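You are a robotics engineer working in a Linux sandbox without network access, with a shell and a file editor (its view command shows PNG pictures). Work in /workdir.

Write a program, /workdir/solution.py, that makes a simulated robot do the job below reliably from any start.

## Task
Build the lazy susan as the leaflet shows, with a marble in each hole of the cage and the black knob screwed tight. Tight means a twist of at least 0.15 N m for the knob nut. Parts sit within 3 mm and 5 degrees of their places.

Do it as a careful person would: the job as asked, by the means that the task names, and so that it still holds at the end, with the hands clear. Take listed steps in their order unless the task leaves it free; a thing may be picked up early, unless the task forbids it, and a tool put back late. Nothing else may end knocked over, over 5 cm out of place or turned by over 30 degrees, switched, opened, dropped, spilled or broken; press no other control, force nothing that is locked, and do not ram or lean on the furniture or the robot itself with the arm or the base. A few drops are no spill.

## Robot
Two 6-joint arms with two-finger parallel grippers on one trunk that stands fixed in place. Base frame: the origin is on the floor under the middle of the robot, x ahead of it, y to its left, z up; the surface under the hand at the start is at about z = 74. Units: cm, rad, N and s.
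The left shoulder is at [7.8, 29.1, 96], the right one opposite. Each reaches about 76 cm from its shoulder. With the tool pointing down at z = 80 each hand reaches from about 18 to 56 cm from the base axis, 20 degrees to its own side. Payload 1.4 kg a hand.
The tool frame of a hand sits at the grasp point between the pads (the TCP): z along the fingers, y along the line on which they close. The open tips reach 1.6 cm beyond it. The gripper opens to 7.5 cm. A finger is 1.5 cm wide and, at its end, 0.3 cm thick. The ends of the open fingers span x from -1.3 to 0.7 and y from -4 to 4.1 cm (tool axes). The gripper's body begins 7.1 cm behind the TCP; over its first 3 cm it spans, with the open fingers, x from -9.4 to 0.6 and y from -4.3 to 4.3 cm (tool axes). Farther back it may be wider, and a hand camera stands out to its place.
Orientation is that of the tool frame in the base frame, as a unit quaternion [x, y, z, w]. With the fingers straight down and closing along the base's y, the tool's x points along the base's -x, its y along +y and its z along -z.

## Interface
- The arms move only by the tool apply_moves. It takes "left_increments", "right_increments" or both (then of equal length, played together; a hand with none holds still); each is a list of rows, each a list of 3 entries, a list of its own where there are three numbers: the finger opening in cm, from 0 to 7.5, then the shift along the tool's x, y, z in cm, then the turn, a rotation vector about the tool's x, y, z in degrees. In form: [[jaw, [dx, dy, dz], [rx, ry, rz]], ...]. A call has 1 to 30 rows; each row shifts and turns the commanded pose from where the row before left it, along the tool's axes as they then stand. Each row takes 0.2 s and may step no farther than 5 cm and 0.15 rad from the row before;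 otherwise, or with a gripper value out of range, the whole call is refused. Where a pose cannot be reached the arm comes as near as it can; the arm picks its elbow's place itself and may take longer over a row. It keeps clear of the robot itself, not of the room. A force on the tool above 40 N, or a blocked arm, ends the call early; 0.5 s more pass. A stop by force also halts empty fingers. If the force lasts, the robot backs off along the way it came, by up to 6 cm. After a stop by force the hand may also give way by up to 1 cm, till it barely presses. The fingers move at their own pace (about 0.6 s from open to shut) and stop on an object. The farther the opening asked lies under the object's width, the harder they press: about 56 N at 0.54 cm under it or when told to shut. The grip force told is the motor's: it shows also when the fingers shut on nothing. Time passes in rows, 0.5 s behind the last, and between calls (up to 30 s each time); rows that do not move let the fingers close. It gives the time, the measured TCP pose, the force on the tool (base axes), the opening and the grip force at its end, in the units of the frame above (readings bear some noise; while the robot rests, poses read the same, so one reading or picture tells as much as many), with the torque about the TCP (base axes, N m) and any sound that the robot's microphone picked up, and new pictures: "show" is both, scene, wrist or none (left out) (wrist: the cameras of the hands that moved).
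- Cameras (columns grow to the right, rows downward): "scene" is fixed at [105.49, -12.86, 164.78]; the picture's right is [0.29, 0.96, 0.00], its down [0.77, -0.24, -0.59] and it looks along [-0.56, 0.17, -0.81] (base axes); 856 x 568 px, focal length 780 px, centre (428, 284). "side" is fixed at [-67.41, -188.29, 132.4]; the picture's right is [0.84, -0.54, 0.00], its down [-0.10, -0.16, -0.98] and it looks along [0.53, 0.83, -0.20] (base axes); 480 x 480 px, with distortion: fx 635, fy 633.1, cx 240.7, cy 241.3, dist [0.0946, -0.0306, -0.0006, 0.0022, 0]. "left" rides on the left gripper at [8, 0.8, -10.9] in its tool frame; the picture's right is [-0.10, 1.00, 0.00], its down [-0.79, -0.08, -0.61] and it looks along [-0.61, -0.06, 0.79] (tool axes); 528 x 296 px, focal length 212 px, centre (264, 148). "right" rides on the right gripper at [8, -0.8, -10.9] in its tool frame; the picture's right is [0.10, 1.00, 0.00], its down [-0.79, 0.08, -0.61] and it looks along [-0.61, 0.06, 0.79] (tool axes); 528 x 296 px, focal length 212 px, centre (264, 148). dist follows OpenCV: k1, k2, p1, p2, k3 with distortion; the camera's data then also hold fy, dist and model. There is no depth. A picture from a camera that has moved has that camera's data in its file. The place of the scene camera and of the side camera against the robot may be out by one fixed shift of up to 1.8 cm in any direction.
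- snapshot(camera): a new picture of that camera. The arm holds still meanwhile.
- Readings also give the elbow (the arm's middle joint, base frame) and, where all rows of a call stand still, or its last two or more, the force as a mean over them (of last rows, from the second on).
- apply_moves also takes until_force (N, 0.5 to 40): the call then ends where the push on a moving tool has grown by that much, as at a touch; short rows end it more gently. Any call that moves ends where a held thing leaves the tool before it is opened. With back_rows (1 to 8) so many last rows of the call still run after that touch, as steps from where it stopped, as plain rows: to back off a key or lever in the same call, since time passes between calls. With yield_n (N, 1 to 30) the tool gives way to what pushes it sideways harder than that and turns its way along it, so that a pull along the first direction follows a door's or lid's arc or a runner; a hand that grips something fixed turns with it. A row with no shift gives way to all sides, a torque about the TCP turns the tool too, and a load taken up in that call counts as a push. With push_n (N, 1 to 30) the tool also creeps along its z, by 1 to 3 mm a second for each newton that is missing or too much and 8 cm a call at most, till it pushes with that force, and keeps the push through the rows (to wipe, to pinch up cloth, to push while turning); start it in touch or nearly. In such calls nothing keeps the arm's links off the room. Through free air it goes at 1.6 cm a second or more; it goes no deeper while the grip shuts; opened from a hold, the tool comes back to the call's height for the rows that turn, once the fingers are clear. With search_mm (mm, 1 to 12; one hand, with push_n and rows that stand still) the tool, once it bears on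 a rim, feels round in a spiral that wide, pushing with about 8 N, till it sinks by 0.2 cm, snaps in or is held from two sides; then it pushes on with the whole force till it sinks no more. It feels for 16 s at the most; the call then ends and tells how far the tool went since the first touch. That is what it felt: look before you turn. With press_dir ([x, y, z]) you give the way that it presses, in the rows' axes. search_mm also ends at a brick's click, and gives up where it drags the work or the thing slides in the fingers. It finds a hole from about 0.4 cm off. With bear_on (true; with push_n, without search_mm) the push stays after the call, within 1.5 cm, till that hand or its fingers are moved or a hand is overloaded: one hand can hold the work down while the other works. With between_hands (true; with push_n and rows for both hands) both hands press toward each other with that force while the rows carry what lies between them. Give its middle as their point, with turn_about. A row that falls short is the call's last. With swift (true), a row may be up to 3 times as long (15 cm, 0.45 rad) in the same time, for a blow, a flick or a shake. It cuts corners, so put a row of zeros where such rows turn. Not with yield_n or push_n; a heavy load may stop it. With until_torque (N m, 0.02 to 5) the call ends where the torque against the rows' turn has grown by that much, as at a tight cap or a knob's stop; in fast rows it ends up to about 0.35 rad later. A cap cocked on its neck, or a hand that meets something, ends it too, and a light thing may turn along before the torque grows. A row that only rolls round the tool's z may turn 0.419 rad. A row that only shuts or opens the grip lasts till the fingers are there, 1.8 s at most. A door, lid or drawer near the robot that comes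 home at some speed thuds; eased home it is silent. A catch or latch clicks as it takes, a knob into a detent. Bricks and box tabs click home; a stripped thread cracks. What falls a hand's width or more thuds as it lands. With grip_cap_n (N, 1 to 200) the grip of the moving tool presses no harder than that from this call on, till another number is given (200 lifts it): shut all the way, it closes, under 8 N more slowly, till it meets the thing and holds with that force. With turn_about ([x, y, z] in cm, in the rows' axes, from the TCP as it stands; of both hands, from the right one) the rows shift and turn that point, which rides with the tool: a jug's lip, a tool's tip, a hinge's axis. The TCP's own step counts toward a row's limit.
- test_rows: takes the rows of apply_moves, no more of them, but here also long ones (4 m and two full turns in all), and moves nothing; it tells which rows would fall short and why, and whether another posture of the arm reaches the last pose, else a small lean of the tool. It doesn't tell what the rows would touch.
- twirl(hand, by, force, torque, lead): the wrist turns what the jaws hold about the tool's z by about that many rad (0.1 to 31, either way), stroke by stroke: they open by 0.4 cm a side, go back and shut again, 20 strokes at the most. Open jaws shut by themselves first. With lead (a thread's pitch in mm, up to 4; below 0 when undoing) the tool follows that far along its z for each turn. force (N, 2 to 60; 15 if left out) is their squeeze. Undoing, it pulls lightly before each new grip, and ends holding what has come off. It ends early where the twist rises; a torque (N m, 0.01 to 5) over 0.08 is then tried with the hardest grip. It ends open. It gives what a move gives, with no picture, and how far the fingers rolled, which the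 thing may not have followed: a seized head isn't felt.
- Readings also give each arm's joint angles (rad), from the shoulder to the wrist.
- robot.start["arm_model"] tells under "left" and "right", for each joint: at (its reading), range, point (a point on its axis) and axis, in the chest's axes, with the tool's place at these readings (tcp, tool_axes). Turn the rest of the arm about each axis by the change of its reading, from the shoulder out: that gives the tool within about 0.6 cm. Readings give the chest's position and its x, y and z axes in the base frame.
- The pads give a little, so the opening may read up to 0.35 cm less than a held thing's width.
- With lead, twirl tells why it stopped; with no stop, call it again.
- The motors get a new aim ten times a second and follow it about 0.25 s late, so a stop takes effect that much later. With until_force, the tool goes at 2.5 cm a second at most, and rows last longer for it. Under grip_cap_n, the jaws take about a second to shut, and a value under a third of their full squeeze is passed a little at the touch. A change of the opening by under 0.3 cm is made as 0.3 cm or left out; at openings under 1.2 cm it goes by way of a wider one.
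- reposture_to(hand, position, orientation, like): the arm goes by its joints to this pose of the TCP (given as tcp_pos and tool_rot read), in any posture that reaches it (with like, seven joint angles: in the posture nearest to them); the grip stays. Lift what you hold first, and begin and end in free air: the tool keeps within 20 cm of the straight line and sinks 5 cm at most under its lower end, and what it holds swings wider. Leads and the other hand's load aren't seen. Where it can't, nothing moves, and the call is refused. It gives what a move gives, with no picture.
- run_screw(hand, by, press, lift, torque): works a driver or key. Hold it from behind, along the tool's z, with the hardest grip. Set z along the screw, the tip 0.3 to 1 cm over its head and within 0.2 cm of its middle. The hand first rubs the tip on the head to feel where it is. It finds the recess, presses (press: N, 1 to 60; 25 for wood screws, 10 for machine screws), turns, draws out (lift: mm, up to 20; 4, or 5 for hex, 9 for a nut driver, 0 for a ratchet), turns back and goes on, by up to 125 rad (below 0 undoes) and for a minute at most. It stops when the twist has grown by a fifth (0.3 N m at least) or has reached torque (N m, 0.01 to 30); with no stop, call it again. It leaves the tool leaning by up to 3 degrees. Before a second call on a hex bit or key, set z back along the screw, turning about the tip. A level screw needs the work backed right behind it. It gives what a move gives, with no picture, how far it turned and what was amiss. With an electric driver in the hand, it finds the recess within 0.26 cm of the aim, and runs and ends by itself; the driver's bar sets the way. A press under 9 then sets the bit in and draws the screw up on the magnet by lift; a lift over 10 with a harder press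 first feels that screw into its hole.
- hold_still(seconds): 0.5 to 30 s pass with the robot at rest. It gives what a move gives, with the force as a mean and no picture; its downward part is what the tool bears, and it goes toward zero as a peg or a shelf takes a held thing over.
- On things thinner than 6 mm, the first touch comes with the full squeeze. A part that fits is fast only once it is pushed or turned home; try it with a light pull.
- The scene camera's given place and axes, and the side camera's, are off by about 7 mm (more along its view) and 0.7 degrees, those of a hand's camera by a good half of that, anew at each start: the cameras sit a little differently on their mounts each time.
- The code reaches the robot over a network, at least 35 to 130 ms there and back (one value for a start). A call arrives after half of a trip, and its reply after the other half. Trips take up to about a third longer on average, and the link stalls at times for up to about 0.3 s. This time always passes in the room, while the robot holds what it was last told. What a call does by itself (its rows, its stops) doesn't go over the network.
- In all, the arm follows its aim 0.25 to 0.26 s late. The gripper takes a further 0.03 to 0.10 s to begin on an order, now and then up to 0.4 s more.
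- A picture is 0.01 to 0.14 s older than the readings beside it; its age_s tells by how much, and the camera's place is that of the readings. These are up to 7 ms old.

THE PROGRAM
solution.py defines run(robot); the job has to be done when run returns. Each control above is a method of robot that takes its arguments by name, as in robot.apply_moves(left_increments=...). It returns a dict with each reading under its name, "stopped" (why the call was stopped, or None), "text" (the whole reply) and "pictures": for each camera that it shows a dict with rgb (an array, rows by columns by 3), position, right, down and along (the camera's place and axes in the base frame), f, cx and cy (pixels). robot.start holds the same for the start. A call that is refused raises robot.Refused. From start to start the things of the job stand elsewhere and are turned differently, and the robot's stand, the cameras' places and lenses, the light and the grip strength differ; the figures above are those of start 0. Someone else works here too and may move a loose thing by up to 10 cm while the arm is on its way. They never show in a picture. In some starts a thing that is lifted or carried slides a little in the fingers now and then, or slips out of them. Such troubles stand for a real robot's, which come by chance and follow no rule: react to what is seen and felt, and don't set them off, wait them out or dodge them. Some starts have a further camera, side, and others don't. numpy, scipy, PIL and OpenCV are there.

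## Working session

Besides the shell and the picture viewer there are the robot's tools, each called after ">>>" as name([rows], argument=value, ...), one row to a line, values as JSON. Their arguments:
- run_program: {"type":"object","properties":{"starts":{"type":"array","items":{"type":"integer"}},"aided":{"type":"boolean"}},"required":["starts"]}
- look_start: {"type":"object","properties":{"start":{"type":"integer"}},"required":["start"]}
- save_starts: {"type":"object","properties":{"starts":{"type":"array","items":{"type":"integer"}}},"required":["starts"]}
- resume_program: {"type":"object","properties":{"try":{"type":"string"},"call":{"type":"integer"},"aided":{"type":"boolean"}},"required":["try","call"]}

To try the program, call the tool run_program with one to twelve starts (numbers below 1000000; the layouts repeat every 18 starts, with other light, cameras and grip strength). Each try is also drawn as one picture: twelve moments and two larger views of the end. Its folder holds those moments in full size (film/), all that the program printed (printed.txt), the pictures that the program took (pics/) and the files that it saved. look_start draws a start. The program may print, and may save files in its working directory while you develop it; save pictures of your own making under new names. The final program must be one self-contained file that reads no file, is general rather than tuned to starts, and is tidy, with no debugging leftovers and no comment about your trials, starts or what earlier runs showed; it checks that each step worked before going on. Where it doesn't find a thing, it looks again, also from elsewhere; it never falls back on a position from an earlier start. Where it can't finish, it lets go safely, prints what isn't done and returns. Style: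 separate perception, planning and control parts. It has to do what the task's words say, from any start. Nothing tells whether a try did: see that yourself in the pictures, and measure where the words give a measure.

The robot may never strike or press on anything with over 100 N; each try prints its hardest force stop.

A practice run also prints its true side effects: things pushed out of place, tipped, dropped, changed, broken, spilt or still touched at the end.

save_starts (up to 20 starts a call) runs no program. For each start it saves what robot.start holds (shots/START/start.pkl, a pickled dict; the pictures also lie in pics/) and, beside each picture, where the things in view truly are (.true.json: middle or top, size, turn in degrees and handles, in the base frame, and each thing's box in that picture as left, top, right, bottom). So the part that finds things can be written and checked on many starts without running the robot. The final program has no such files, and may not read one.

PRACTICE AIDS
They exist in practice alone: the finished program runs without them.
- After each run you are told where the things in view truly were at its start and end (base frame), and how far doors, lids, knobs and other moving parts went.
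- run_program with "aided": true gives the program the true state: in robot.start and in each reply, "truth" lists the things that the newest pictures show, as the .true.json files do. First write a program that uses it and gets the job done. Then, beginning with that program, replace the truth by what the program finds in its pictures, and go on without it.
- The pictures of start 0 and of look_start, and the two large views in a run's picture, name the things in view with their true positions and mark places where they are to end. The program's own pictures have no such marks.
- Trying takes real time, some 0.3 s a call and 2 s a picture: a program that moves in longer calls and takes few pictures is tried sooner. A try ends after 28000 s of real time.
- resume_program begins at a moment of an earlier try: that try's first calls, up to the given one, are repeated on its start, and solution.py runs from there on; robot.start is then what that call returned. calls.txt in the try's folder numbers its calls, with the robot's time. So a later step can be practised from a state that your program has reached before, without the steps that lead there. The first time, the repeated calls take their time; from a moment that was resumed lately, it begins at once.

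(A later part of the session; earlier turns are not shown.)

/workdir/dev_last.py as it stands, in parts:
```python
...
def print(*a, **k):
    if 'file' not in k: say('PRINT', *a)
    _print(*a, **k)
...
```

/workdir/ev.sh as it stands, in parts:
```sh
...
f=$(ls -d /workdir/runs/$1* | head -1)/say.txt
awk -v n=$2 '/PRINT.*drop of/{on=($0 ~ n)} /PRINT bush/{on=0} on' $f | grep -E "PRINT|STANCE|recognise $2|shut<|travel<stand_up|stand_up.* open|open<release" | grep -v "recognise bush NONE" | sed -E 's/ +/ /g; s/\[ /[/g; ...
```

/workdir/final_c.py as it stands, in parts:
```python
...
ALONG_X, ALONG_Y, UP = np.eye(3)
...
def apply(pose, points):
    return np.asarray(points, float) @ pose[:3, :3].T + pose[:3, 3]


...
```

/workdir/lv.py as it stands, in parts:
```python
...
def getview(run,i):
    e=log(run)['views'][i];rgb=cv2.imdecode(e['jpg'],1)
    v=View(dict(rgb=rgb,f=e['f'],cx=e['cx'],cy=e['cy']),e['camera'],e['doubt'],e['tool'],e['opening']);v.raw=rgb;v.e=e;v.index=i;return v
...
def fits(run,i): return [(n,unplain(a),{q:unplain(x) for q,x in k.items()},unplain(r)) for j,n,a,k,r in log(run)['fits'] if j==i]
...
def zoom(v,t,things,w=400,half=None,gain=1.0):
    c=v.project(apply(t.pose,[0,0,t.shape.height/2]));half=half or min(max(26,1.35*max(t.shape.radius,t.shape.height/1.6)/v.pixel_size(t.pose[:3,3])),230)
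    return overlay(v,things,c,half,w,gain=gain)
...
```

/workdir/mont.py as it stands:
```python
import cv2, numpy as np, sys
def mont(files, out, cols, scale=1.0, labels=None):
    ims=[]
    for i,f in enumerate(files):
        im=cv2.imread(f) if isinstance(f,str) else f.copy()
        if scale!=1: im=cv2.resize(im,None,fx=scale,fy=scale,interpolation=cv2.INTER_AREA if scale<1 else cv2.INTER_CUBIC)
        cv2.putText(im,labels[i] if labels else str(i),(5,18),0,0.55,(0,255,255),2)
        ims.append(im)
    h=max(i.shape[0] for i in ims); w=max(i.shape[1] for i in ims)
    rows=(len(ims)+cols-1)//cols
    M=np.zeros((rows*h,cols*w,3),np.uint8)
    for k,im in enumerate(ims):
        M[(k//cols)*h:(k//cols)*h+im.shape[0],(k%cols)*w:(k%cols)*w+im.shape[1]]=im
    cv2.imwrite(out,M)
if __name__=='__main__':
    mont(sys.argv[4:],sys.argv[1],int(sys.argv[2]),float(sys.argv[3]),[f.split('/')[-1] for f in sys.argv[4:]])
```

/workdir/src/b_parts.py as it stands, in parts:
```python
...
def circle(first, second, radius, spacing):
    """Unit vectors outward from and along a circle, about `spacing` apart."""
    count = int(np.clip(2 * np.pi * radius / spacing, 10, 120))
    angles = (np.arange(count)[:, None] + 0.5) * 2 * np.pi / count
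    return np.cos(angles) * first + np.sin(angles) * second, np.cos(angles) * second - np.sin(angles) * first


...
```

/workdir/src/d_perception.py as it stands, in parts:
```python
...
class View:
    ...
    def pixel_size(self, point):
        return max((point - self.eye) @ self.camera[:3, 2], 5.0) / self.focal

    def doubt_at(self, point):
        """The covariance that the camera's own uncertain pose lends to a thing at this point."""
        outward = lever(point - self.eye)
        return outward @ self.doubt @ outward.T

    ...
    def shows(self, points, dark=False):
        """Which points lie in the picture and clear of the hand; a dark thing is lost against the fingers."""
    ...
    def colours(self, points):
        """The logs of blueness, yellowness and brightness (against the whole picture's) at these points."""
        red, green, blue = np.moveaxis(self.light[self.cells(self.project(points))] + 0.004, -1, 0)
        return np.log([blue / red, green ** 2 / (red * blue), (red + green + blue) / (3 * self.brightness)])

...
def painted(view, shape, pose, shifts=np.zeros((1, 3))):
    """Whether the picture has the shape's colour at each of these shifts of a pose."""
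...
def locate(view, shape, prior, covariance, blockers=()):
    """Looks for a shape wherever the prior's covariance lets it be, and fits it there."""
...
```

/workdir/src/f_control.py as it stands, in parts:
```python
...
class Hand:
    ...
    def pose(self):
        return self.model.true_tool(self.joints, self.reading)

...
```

>>> run_program(starts=[7016,7018,7019,4028,3025], aided=true)

```text
start 7016: the program ran to its end; ended at 525 s after 333 calls; force stops 0; side effects: none; picture: runs/054_start7016/film.png
truly, at the start (base frame, cm): turntable base middle [54.3, -11.7, 78.8], turned -1.0 degrees; bush middle [65.5, -47.0, 77.3], turned -90.0 degrees; marble cage middle [62.0, -35.0, 75.6], turned -90.0 degrees; marble middle [39.4, -28.2, 75.1], turned -153.0 degrees; marble middle [48.7, -28.9, 76.2], turned 113.0 degrees; marble middle [32.5, -38.9, 75.1], turned -158.0 degrees; marble middle [39.6, -33.0, 75.1], turned 42.0 degrees; marble middle [48.2, -34.0, 76.2], turned -144.0 degrees; marble middle [32.4, -43.8, 75.1], turned -68.0 degrees; turntable top middle [52.5, 13.8, 76.2], turned -87.0 degrees; thick washer middle [58.0, -47.0, 75.0], turned -90.0 degrees; knob nut middle [47.4, -44.9, 76.6], turned -88.0 degrees; marble tray middle [56.5, -38.5, 75.0], turned -90.0 degrees; turntable tray middle [52.5, 13.8, 74.7], turned -87.0 degrees
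truly, at the end (base frame, cm): turntable base middle [28.3, -4.3, 78.8], turned -1.0 degrees; bush middle [28.3, -4.3, 78.7], turned -21.0 degrees; marble cage middle [28.3, -4.3, 77.1], turned -36.0 degrees; marble middle [39.4, -28.2, 75.1], turned -153.0 degrees; marble middle [48.7, -28.9, 76.2], turned 113.0 degrees; marble middle [32.5, -38.9, 75.1], turned -158.0 degrees; marble middle [39.6, -33.0, 75.1], turned 42.0 degrees; marble middle [48.2, -34.0, 76.2], turned -144.0 degrees; marble middle [32.4, -43.8, 75.1], turned -68.0 degrees; turntable top middle [52.5, 13.8, 76.2], turned -87.0 degrees; thick washer middle [58.0, -47.0, 75.0], turned -90.0 degrees; knob nut middle [47.4, -44.9, 76.6], turned -88.0 degrees; marble tray middle [56.5, -38.5, 75.0], turned -90.0 degrees; turntable tray middle [52.5, 13.8, 74.7], turned -87.0 degrees
Trying again: the fingers didn't close on the cage.
The lazy susan is built.

start 7018: the program ran to its end; ended at 482 s after 288 calls; force stops 0; side effects: none; picture: runs/054_start7018/film.png
truly, at the start (base frame, cm): turntable base middle [58.1, 5.6, 78.8], turned -168.0 degrees; bush middle [65.5, -32.0, 77.3], turned -90.0 degrees; marble cage middle [62.0, -20.0, 75.6], turned -90.0 degrees; marble middle [47.3, -5.1, 75.1], turned 142.0 degrees; marble middle [43.7, -20.2, 76.2], turned 94.0 degrees; marble middle [51.0, -29.5, 75.7], turned 66.0 degrees; marble middle [39.7, -12.5, 75.1], turned 52.0 degrees; marble middle [46.3, -15.6, 76.2], turned -49.0 degrees; marble middle [31.1, -26.6, 75.1], turned 113.0 degrees; turntable top middle [54.6, 32.5, 76.2], turned -90.0 degrees; thick washer middle [58.0, -32.0, 75.0], turned -90.0 degrees; knob nut middle [49.1, -34.0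, 76.6], turned 90.0 degrees; yellow t-shirt middle [51.7, -53.7, 76.3], its own corners (two of the hem, then the upper outer ends) [[53.7, -62.5, 74.2], [59.6, -55.5, 75.5], [60.5, -48.1, 75.1], [41.6, -57.1, 74.1]], the middle of its top edge [55.0, -42.9, 75.4], 24% lying open; marble tray middle [56.5, -23.5, 75.0], turned -90.0 degrees; turntable tray middle [54.6, 32.5, 74.7], turned -90.0 degrees
truly, at the end (base frame, cm): turntable base middle [31.0, 0.3, 78.8], turned -169.0 degrees; bush middle [31.0, 0.2, 78.7], turned -38.0 degrees; marble cage middle [30.9, 0.2, 77.0], turned -55.0 degrees; marble middle [47.3, -5.1, 75.1], turned 142.0 degrees; marble middle [43.7, -20.2, 76.2], turned 94.0 degrees; marble middle [51.0, -29.5, 75.7], turned 66.0 degrees; marble middle [39.7, -12.5, 75.1], turned 52.0 degrees; marble middle [46.3, -15.6, 76.2], turned -49.0 degrees; marble middle [31.1, -26.6, 75.1], turned 113.0 degrees; turntable top middle [54.6, 32.5, 76.2], turned -90.0 degrees; thick washer middle [58.0, -32.0, 75.0], turned -90.0 degrees; knob nut middle [49.1, -34.0, 76.6], turned 90.0 degrees; turntable tray middle [54.6, 32.5, 74.7], turned -90.0 degrees; marble tray middle [56.5, -23.5, 75.0], turned -90.0 degrees; yellow t-shirt middle [51.7, -53.7, 76.3], its own corners (two of the hem, then the upper outer ends) [[53.7, -62.5, 74.2], [59.6, -55.5, 75.5], [60.5, -48.1, 75.1], [41.6, -57.1, 74.1]], the middle of its top edge [55.0, -42.9, 75.4], 24% lying open
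Trying again: the cage slipped out of the fingers.
The lazy susan is built.

start 7019: the program ran to its end; ended at 434 s after 262 calls; force stops 0; side effects: none; picture: runs/054_start7019/film.png
truly, at the start (base frame, cm): turntable base middle [49.8, -3.1, 78.8], turned 39.0 degrees; bush middle [65.5, -42.0, 77.3], turned -90.0 degrees; marble cage middle [62.0, -30.0, 75.6], turned -90.0 degrees; marble middle [50.5, -25.0, 75.9], turned 180.0 degrees; marble middle [50.5, -29.8, 75.9], turned 180.0 degrees; marble middle [50.3, -37.9, 75.7], turned -91.0 degrees; marble middle [45.7, -25.0, 75.9], turned 180.0 degrees; marble middle [45.7, -29.8, 75.9], turned 180.0 degrees; marble middle [45.9, -41.4, 75.7], turned -11.0 degrees; turntable top middle [54.6, 27.4, 76.2], turned -81.0 degrees; thick washer middle [58.0, -42.0, 75.0], turned -90.0 degrees; knob nut middle [39.8, -36.9, 76.0], turned 120.0 degrees; yellow t-shirt middle [51.7, -63.7, 76.3], its own corners (two of the hem, then the upper outer ends) [[53.7, -72.5, 74.2], [59.6, -65.5, 75.5], [60.5, -58.1, 75.1], [41.6, -67.1, 74.1]], the middle of its top edge [55.0, -52.9, 75.4], 24% lying open; marble tray middle [56.5, -33.5, 75.0], turned -90.0 degrees; turntable tray middle [54.6, 27.4, 74.7], turned -81.0 degrees
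truly, at the end (base frame, cm): turntable base middle [32.7, 1.3, 78.8], turned 40.0 degrees; bush middle [32.7, 1.3, 78.7], turned -19.0 degrees; marble cage middle [32.7, 1.3, 77.2], turned -34.0 degrees; marble middle [50.5, -25.0, 75.9], turned 180.0 degrees; marble middle [50.5, -29.8, 75.9], turned 180.0 degrees; marble middle [50.3, -37.9, 75.7], turned -91.0 degrees; marble middle [45.7, -25.0, 75.9], turned 180.0 degrees; marble middle [45.7, -29.8, 75.9], turned 180.0 degrees; marble middle [45.9, -41.4, 75.7], turned -11.0 degrees; turntable top middle [54.6, 27.4, 76.2], turned -81.0 degrees; thick washer middle [58.0, -42.0, 75.0], turned -90.0 degrees; knob nut middle [39.8, -36.9, 76.0], turned 120.0 degrees; turntable tray middle [54.6, 27.4, 74.7], turned -81.0 degrees; marble tray middle [56.5, -33.5, 75.0], turned -90.0 degrees; yellow t-shirt middle [51.7, -63.7, 76.3], its own corners (two of the hem, then the upper outer ends) [[53.7, -72.5, 74.2], [59.6, -65.5, 75.5], [60.5, -58.1, 75.1], [41.6, -67.1, 74.1]], the middle of its top edge [55.0, -52.9, 75.4], 24% lying open
The lazy susan is built.

start 4028: the program ran to its end; ended at 465 s after 261 calls; force stops 0; side effects: none; picture: runs/054_start4028/film.png
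truly, at the start (base frame, cm): turntable base middle [54.3, -11.7, 78.8], turned -1.0 degrees; bush middle [65.5, -47.0, 77.3], turned -90.0 degrees; marble cage middle [62.0, -35.0, 75.6], turned -90.0 degrees; marble middle [39.4, -28.2, 75.1], turned -153.0 degrees; marble middle [48.7, -28.9, 76.2], turned 113.0 degrees; marble middle [32.5, -38.9, 75.1], turned -158.0 degrees; marble middle [39.6, -33.0, 75.1], turned 42.0 degrees; marble middle [48.2, -34.0, 76.2], turned -144.0 degrees; marble middle [32.4, -43.8, 75.1], turned -68.0 degrees; turntable top middle [52.5, 13.8, 76.2], turned -87.0 degrees; thick washer middle [58.0, -47.0, 75.0], turned -90.0 degrees; knob nut middle [47.4, -44.9, 76.6], turned -88.0 degrees; yellow t-shirt middle [51.7, -68.7, 76.3], its own corners (two of the hem, then the upper outer ends) [[53.7, -77.5, 74.2], [59.6, -70.5, 75.5], [60.5, -63.1, 75.1], [41.6, -72.1, 74.1]], the middle of its top edge [55.0, -57.9, 75.4], 24% lying open; turntable tray middle [52.5, 13.8, 74.7], turned -87.0 degrees; marble tray middle [56.5, -38.5, 75.0], turned -90.0 degrees
truly, at the end (base frame, cm): turntable base middle [28.2, -3.0, 78.8], turned 0.0 degrees; bush middle [24.6, -7.5, 78.7], turned -26.0 degrees; marble cage middle [62.0, -35.0, 75.6], turned -90.0 degrees; marble middle [39.4, -28.2, 75.1], turned -153.0 degrees; marble middle [48.7, -28.9, 76.2], turned 113.0 degrees; marble middle [32.5, -38.9, 75.1], turned -158.0 degrees; marble middle [39.6, -33.0, 75.1], turned 42.0 degrees; marble middle [48.2, -34.0, 76.2], turned -144.0 degrees; marble middle [32.4, -43.8, 75.1], turned -68.0 degrees; turntable top middle [52.5, 13.8, 76.2], turned -87.0 degrees; thick washer middle [58.0, -47.0, 75.0], turned -90.0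 degrees; knob nut middle [47.4, -44.9, 76.6], turned -88.0 degrees; marble tray middle [56.5, -38.5, 75.0], turned -90.0 degrees; turntable tray middle [52.5, 13.8, 74.7], turned -87.0 degrees
Trying again: the bush is no longer where it was.
Trying again: the bush is no longer where it was.
Trying again: the bush is no longer where it was.
Trying again: the bush is no longer where it was.
Trying again: the bush is no longer where it was.
Trying again: the bush is no longer where it was.
Stopped: 6 attempts weren't enough. Not done: the bush on the bolt, the cage on the bush.

start 3025: the program ran to its end; ended at 522 s after 324 calls; force stops 0; side effects: none; picture: runs/054_start3025/film.png
truly, at the start (base frame, cm): turntable base middle [57.0, -15.5, 78.8], turned -13.0 degrees; bush middle [65.5, -52.0, 77.3], turned -90.0 degrees; marble cage middle [62.0, -40.0, 75.6], turned -90.0 degrees; marble middle [46.5, -34.7, 76.2], turned 140.0 degrees; marble middle [50.5, -39.8, 75.9], turned 180.0 degrees; marble middle [26.8, -47.5, 75.1], turned -53.0 degrees; marble middle [39.6, -31.2, 75.1], turned 158.0 degrees; marble middle [27.0, -34.2, 75.1], turned 49.0 degrees; marble middle [45.6, -46.5, 76.2], turned 98.0 degrees; turntable top middle [54.4, 12.7, 76.2], turned -94.0 degrees; thick washer middle [58.0, -52.0, 75.0], turned -90.0 degrees; knob nut middle [41.5, -57.1, 76.0], turned 119.0 degrees; turntable tray middle [54.4, 12.7, 74.7], turned -94.0 degrees; marble tray middle [56.5, -43.5, 75.0], turned -90.0 degrees
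truly, at the end (base frame, cm): turntable base middle [30.6, -5.1, 78.8], turned -15.0 degrees; bush middle [30.6, -5.1, 78.7], turned -26.0 degrees; marble cage middle [30.6, -5.1, 77.0], turned -30.0 degrees; marble middle [46.5, -34.7, 76.2], turned 140.0 degrees; marble middle [50.5, -39.8, 75.9], turned 180.0 degrees; marble middle [26.8, -47.5, 75.1], turned -53.0 degrees; marble middle [39.6, -31.2, 75.1], turned 158.0 degrees; marble middle [27.0, -34.2, 75.1], turned 49.0 degrees; marble middle [45.6, -46.5, 76.2], turned 98.0 degrees; turntable top middle [54.4, 12.7, 76.2], turned -94.0 degrees; thick washer middle [58.0, -52.0, 75.0], turned -90.0 degrees; knob nut middle [41.5, -57.1, 76.0], turned 119.0 degrees; marble tray middle [56.5, -43.5, 75.0], turned -90.0 degrees; turntable tray middle [54.4, 12.7, 74.7], turned -94.0 degrees
The lazy susan is built.
```

```bash
cd /workdir && r=054_start4028; awk '/grip_from_above/{p=1} /PRINT/{n++} n>=2{exit} p' runs/$r/say.txt | grep -v 'EXTRA' | sed -E 's/ +/ /g; s/\[ /[/g; s/ \]/]/g; s/<(attempt|repeat|press_home)//g; s/^ ?[0-9.]+ //; s/ Tz.*//' | cut -c1-165 | head -70; grep 'LOOK.*grasp<' runs/$r/say.txt | awk '{print $4}' | tr '\n' ' '; for r in 054_start7016 054_start3025; do grep 'LOOK.*grasp<' runs/$r/say.txt | awk '{print $4}' | tr '\n' ' '; grep 'FIT.*recognise bush' runs/$r/say.txt | cut -c1-150; done
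```

```text
c125 . r travel<go_over_stack<grip_from_above n 25 p [26.36 -7.13 89.94] yt 49 44 lag [0. -0.15 -0.21] F [-2.7 -3.5 -1.7]
c126 . r look<look<go_over_stack n 1 p [26.37 -7.13 89.95] yt 49 44 lag [0.01 -0.15 -0.2] F [-3. -2.4 -2.]
c126 LOOK 46 right go_over_stack<grip_from_above
c126 FIT 46 find_again stack [30.03 -3.15 74.] sup 0.99 sd [0.03 0.04 0.03] err [1.82 -0.13 -0.] tilt 0/0.3 0.0s
c126 FIT 46 measure_load bush [26.3 -7.13 85.72] sup 0.77 sd [0.02 0.03 0.01] err [1.82 -0.12 0.07] tilt 1/0.3 moved [-0.02 0.03 0.01] [0.09 0.01 0.02] 0.0s
c127 . r travel<set_on_deck<grip_from_above n 6 p [26.36 -7.63 84.43] yt 48 43 lag [-0.48 -0.47 1.51] F [0.7 -1.3 2.5]
c128 . r settle<set_on_deck<grip_from_above n 4 p [26.5 -7.47 84.57] yt 48 44 lag [0.52 0.28 2.1] F [0.9 -1.9 2.8]
c129 . r settle<set_on_deck<grip_from_above n 4 p [26.49 -7.47 84.56] yt 48 44 lag [0.49 0.26 2.09] F [0.2 -1.1 1.9]
c130 . r settle<set_on_deck<grip_from_above n 4 p [26.49 -7.47 84.56] yt 48 44 lag [0.49 0.26 2.09] F [-0.6 -1.1 1.9]
c131 . r settle<set_on_deck<grip_from_above n 4 p [26.49 -7.48 84.54] yt 48 44 lag [0.49 0.25 2.08] F [0.3 -1. 2.8]
c132 . r settle<set_on_deck<grip_from_above n 4 p [26.48 -7.48 84.54] yt 48 44 lag [0.48 0.26 2.08] F [-0.1 -0.6 3.3]
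c133 . r settle<set_on_deck<grip_from_above n 4 p [26.48 -7.48 84.53] yt 48 44 lag [0.49 0.26 2.07] F [0.4 -1.3 1.5]
c134 . r settle<set_on_deck<grip_from_above n 4 p [26.48 -7.49 84.54] yt 48 44 lag [0.49 0.25 2.07] F [0.4 -0.5 2.4]
c135 . r advance<set_on_deck<grip_from_above n 3 p [26.47 -7.49 84.53] yt 48 44 lag [0.29 0.14 0.29] F [0. -1.4 2.9]
c136 . r advance<set_on_deck<grip_from_above n 3 p [26.47 -7.49 84.53] yt 48 44 lag [0.58 0.28 0.59] F [-0.2 -1.1 2.6]
c137 . r advance<set_on_deck<grip_from_above n 3 p [26.47 -7.5 84.52] yt 48 44 lag [0.87 0.42 0.89] F [-0.3 -1.4 1.1]
c138 . r advance<set_on_deck<grip_from_above n 3 p [26.47 -7.5 84.51] yt 48 44 lag [1.16 0.55 1.18] F [-0.4 -1.6 1.7]
c139 . r advance<set_on_deck<grip_from_above n 3 p [26.47 -7.5 84.51] yt 48 44 lag [1.45 0.69 1.48] F [0.8 -0.7 2.3]
c140 . r advance<set_on_deck<grip_from_above n 3 p [26.46 -7.5 84.51] yt 48 44 lag [1.73 0.82 1.78] F [-0.5 -0.5 0.2]
c141 . r advance<set_on_deck<grip_from_above n 3 p [26.46 -7.51 84.54] yt 48 44 lag [2.01 0.96 2.11] F [0. -0.5 2.]
c142 . r advance<set_on_deck<grip_from_above n 3 p [26.46 -7.51 84.54] yt 48 44 lag [2.29 1.09 2.41] F [-0.2 -0.6 2.5]
c143 . r advance<set_on_deck<grip_from_above n 3 p [26.46 -7.51 84.54] yt 48 44 lag [2.58 1.22 2.71] F [-1.1 -1.7 1.1]
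c144 . r advance<set_on_deck<grip_from_above n 3 p [26.46 -7.51 84.54] yt 48 44 lag [2.86 1.36 3.01] F [-0.1 0.1 1.4]
c145 . r advance<set_on_deck<grip_from_above n 3 p [26.46 -7.52 84.54] yt 48 44 lag [3.14 1.48 3.3] F [-0.5 -1.4 0.9]
c146 . r advance<set_on_deck<grip_from_above n 3 p [26.46 -7.51 84.53] yt 48 44 lag [3.42 1.61 3.59] F [-0.1 -0.5 2.2]
c147 . r advance<set_on_deck<grip_from_above n 3 p [26.46 -7.51 84.53] yt 48 44 lag [3.71 1.74 3.89] F [-0.1 -0.9 1.5]
c148 . r advance<set_on_deck<grip_from_above n 3 p [26.46 -7.51 84.53] yt 48 44 lag [3.99 1.87 4.19] F [0.3 -0.7 1.2]
c149 . r advance<set_on_deck<grip_from_above n 3 p [26.46 -7.51 84.53] yt 48 44 lag [4.27 2. 4.49] F [-0.6 -0.8 1.]
c150 . r advance<set_on_deck<grip_from_above n 3 p [26.46 -7.51 84.53] yt 48 44 lag [4.55 2.12 4.79] F [0. -1. 1.2]
c151 . r advance<set_on_deck<grip_from_above n 3 p [26.46 -7.51 84.53] yt 48 44 lag [4.84 2.25 5.09] F [-1.1 -0.8 0.7]
c152 . r advance<set_on_deck<grip_from_above n 3 p [26.46 -7.51 84.53] yt 48 44 lag [5.12 2.38 5.39] F [-0.9 -0.3 1.1]
c153 . r advance<set_on_deck<grip_from_above n 3 p [26.46 -7.51 84.53] yt 48 44 lag [5.4 2.51 5.69] F [-0.9 -0.8 0.8]
c154 . r advance<set_on_deck<grip_from_above n 3 p [26.47 -7.52 84.53] yt 48 44 lag [5.69 2.64 5.99] F [-0.2 -0.5 0.4]
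c155 . r advance<set_on_deck<grip_from_above n 3 p [26.47 -7.51 84.53] yt 48 44 lag [5.98 2.78 6.29] F [0. -0.8 0.9]
c156 . r advance<set_on_deck<grip_from_above n 3 p [26.47 -7.51 84.53] yt 48 44 lag [6.27 2.91 6.59] F [0. -1.4 0.9]
c157 . r advance<set_on_deck<grip_from_above n 3 p [26.47 -7.51 84.53] yt 48 44 lag [6.56 3.05 6.89] F [-0.8 -0.9 0.2]
c158 . r advance<set_on_deck<grip_from_above n 3 p [26.47 -7.51 84.53] yt 48 44 lag [6.85 3.18 7.19] F [-0.4 -1.1 1.1]
c159 . r advance<set_on_deck<grip_from_above n 3 p [26.47 -7.51 84.53] yt 48 44 lag [7.14 3.32 7.49] F [0. 0. 1.7]
c160 . r advance<set_on_deck<grip_from_above n 3 p [26.47 -7.51 84.53] yt 48 44 lag [7.43 3.45 7.79] F [-0.1 -0.8 1.2]
c161 . r advance<set_on_deck<grip_from_above n 3 p [26.47 -7.51 84.53] yt 48 44 lag [7.71 3.58 8.09] F [0.5 -0.6 0.8]
c162 . r advance<set_on_deck<grip_from_above n 3 p [26.47 -7.51 84.53] yt 48 44 lag [8. 3.72 8.39] F [-0.1 -0.4 -0.1]
c163 . r advance<set_on_deck<grip_from_above n 3 p [26.47 -7.51 84.53] yt 48 44 lag [8.29 3.85 8.69] F [-0.4 -0.4 0.5]
c164 . r advance<set_on_deck<grip_from_above n 3 p [26.47 -7.5 84.53] yt 48 44 lag [8.58 3.98 8.99] F [-0.8 -1.4 -0.9]
c165 . r advance<set_on_deck<grip_from_above n 3 p [26.47 -7.5 84.53] yt 48 44 lag [8.87 4.11 9.29] F [-0.6 -0.5 0.1]
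c166 . r advance<set_on_deck<grip_from_above n 3 p [26.47 -7.5 84.53] yt 48 44 lag [9.16 4.25 9.59] F [0.5 -0.8 0.3]
c167 . r advance<set_on_deck<grip_from_above n 3 p [26.48 -7.51 84.53] yt 48 44 lag [9.46 4.38 9.89] F [-0.7 -0.8 0.7]
c168 . r advance<set_on_deck<grip_from_above n 3 p [26.48 -7.51 84.53] yt 48 44 lag [9.76 4.51 10.19] F [0.4 -0.4 -0.3]
c169 . r advance<set_on_deck<grip_from_above n 3 p [26.48 -7.51 84.53] yt 48 44 lag [10.05 4.64 10.49] F [-0.7 -0.9 0.3]
c170 . r advance<set_on_deck<grip_from_above n 3 p [26.48 -7.51 84.53] yt 48 44 lag [10.35 4.77 10.79] F [0.6 -0.1 0.1]
c171 . r advance<set_on_deck<grip_from_above n 3 p [26.48 -7.51 84.53] yt 48 44 lag [10.65 4.9 11.09] F [0. -1.3 0.]
c172 . r advance<set_on_deck<grip_from_above n 3 p [26.48 -7.51 84.53] yt 48 44 lag [10.94 5.03 11.39] F [-0.3 -0.3 0.9]
c173 . r advance<set_on_deck<grip_from_above n 3 p [26.48 -7.51 84.53] yt 48 44 lag [11.24 5.17 11.69] F [-0.3 -1.6 0.7]
c174 . r advance<set_on_deck<grip_from_above n 3 p [26.48 -7.51 84.53] yt 48 44 lag [11.54 5.3 11.99] F [-0.4 -0.3 -0.2]
c175 . r open<release<set_on_deck n 3 p [26.6 -7.47 84.54] yt 48 44 lag [11.66 5.34 11.99] F [2.6 3.3 -0.3]
c176 . r move<release<set_on_deck n 4 p [26.81 -7.25 87.15] yt 48 45 lag [11.89 5.58 12.08] F [0.4 0.8 -4.5]
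c177 . r open<examine<fetch n 3 p [26.76 -7.24 87.19] yt 48 45 lag [11.84 5.59 12.13] F [-1.5 -1.3 -1.5]
c178 . r travel<look_from<examine n 19 p [23.73 -7.33 90.15] yt -9 5 lag [11.93 6.1 12.07] F [-3.2 -3.1 -1.5]
c179 . r look<look<look_from n 1 p [23.75 -7.35 90.17] yt -10 5 lag [11.95 6.09 12.09] F [-2.1 -0.9 -2.5]
c179 LOOK 47 right look_from<examine<fetch
c180 . r travel<look_from<examine n 11 p [24.94 -9.77 90.] yt 47 1 lag [-0.16 0.2 -0.06] F [1.1 0.5 0.6]
c181 . r look<look<look_from n 1 p [24.94 -9.77 90.] yt 47 1 lag [-0.16 0.2 -0.06] F [0.5 0.5 0.9]
c181 LOOK 48 right look_from<examine<fetch
c182 . r travel<look_from<examine n 11 p [27.56 -10.18 90.15] yt 103 0 lag [-0.29 0.04 0.] F [-0.7 -0.8 -1.]
c183 . r look<look<look_from n 1 p [27.57 -10.17 90.15] yt 103 0 lag [-0.28 0.05 0.] F [-0.4 -1.9 0.2]
c183 LOOK 49 right look_from<examine<fetch
c183 STANCE [47, 48, 49] bush at [26.44 -7.5 76.] 0 [26.43 -7.54 76.05] hd 1 lean 1 sup 0.86 true [24.6, -7.5, 78.7] tilt 0 0.5s
c184 . r open<inspect<fetch n 3 p [27.57 -10.16 90.18] yt 103 0 lag [-0.28 0.06 0.03] F [-0.3 0.8 -1.6]
c185 . r travel<inspect<fetch n 11 p [26.59 -7.45 89.77] yt 49 0 lag [-0.11 0.17 0.07] F [-3.6 -3.4 -0.6]
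c186 . r look<look<inspect n 1 p [26.59 -7.45 89.78] yt 49 0 lag [-0.11 0.17 0.08] F [-4.6 -3.8 -1.3]
c186 LOOK 50 right inspect<fetch<grip_from_above
16 45 51 56 61 66 71 76 16 45 51 57 63 65  246.8 c121 FIT 45 recognise bush [ 67.04 -47.95  74.68] sup 0.86 sd [0.05 0.02 0.02] err [ 1.54 -0.94  0.13] tilt 0/0.3  0.0s
 339.1 c192 FIT 51 recognise bush [26.84 -8.9  75.73] sup 0.97 sd [0.04 0.04 0.11] err [ 2.05  0.21 -0.22] tilt 0/0.2  0.0s
 387.5 c234 FIT 53 recognise bush [30.24 -4.3  75.83] sup 0.97 sd [0.1  0.12 0.21] err [ 2.05  0.19 -0.12] tilt 0/0.3  0.0s
 387.5 c234 FIT 53 recognise bush [30.13 -4.44 76.11] sup 0.98 sd [0.07 0.08 0.18] err [1.94 0.05 0.16] tilt 0/0.2  0.0s
 387.5 c234 FIT 53 recognise bush [30.04 -4.55 76.37] sup 0.98 sd [0.07 0.08 0.18] err [ 1.84 -0.07  0.42] tilt 0/0.4  0.0s
 387.5 c234 FIT 53 recognise bush NONE
 387.5 c234 FIT 53 recognise bush NONE
 387.5 c234 FIT 53 recognise bush NONE
 387.5 c234 FIT 53 recognise bush NONE
 387.5 c234 FIT 53 recognise bush NONE
 387.5 c234 FIT 53 recognise bush NONE
16 45 51 57 63  254.2 c116 FIT 45 recognise bush [ 64.76 -52.81  74.67] sup 0.89 sd [0.04 0.02 0.02] err [-0.74 -0.8   0.12] tilt 0/0.2  0.1s
 344.3 c187 FIT 51 recognise bush [26.99 -9.95 75.63] sup 0.96 sd [0.03 0.05 0.1 ] err [-0.4  -0.34 -0.32] tilt 0/0.4  0.0s
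 394.7 c227 FIT 53 recognise bush [30.07 -5.94 75.83] sup 0.92 sd [0.1  0.12 0.21] err [-0.22 -0.44 -0.12] tilt 0/0.2  0.0s
 394.7 c227 FIT 53 recognise bush [29.98 -6.05 76.08] sup 0.95 sd [0.07 0.08 0.18] err [-0.32 -0.56  0.13] tilt 0/0.2  0.0s
 394.7 c227 FIT 53 recognise bush [29.88 -6.17 76.37] sup 0.94 sd [0.07 0.08 0.18] err [-0.43 -0.69  0.42] tilt 0/0.4  0.0s
 394.7 c227 FIT 53 recognise bush NONE
 394.7 c227 FIT 53 recognise bush NONE
 394.7 c227 FIT 53 recognise bush NONE
 394.7 c227 FIT 53 recognise bush NONE
 394.7 c227 FIT 53 recognise bush NONE
 394.7 c227 FIT 53 recognise bush NONE
```

```bash
cd /workdir && grep 'FIT 5[0156] ' runs/054_start4028/say.txt | cut -c1-160; cat > t10.py <<'EOF'
from lv import *
ims=[]
for run,i in [('054_start4028',50),('054_start4028',51),('054_start4028',56),('054_start7016',51),('054_start3025',51)]:
    v=getview(run,i)
    for n,a,k,r in fits(run,i):
        if n not in('recognise','find_again'): continue
        th=a[0]
        cov=th.covariance+v.doubt_at(th.pose[:3,3])
        fit=locate(v,th.shape,th.pose,cov)
        paint=th.shape.paint
        pts=apply(fit.pose, paint.radius * circle(ALONG_X, ALONG_Y, 1, 0.5)[0] + paint.z * UP)
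        print(run,i,n,fit.support,fit.pose[:3,3]-th.pose[:3,3],painted(v,th.shape,fit.pose),np.median(v.colours(pts),1),v.shows(pts).mean(), th.shape.radius/v.pixel_size(fit.pose[:3,3]))
        ims.append(zoom(v,fit,[fit],400,half=60))
mont(ims,'v/lv.png',3,1,['']*len(ims))
EOF
python t10.py
```

```text
 338.3 c186 FIT 50 find_again bush [26.6  -7.54 75.75] sup 0.90 sd [0.04 0.05 0.18] err [ 2.01 -0.04 -0.2 ] tilt 0/0.2  0.0s
 341.1 c188 FIT 51 recognise bush NONE
 361.7 c200 FIT 55 find_again bush [26.56 -7.54 75.74] sup 0.99 sd [0.04 0.05 0.18] err [ 1.97 -0.03 -0.21] tilt 0/0.4  0.0s
 364.6 c202 FIT 56 recognise bush NONE
054_start4028 50 find_again 0.9034620541606591 [ 0.18  0.   -0.3 ] [ True] [-0.44 -0.06 -0.21] 1.0 8.735800272450614
054_start4028 51 recognise 0.8939871458929914 [-0.07  0.04  0.24] [False] [-0.65 -0.04 -1.69] 1.0 11.058735939318657
054_start4028 56 recognise 0.8625788502397398 [-0.01  0.03  0.26] [False] [-0.63 -0.04 -1.53] 1.0 11.04264555082069
054_start7016 51 recognise 0.9710151705252277 [ 0.06  0.13 -0.02] [ True] [-0.31 -0.01  0.49] 1.0 10.602258104808952
054_start3025 51 recognise 0.9567967899244876 [0.01 0.16 0.09] [ True] [-0.3   0.03  0.39] 1.0 10.840772851043932
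```

View /workdir/v/lv.png

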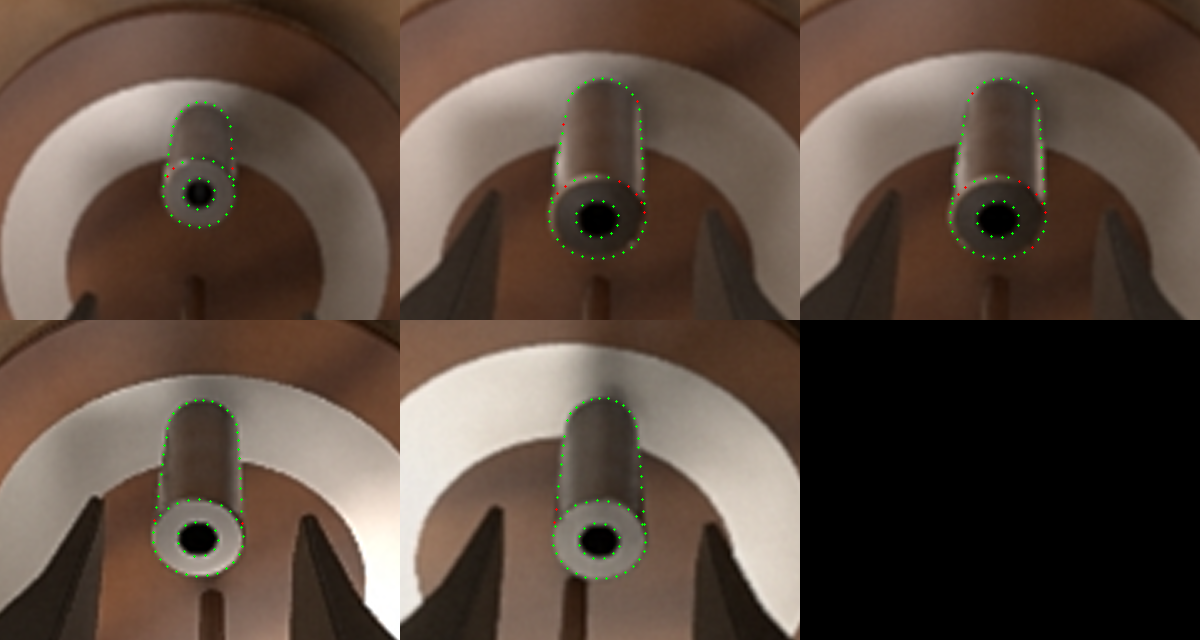

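```bash
cd /workdir; wc -l src/*
```

```text
   110 src/a_geometry.py
   239 src/b_parts.py
   154 src/c_arm.py
   345 src/d_perception.py
   218 src/e_planning.py
   199 src/f_control.py
   751 src/g_job.py
  2016 total
```

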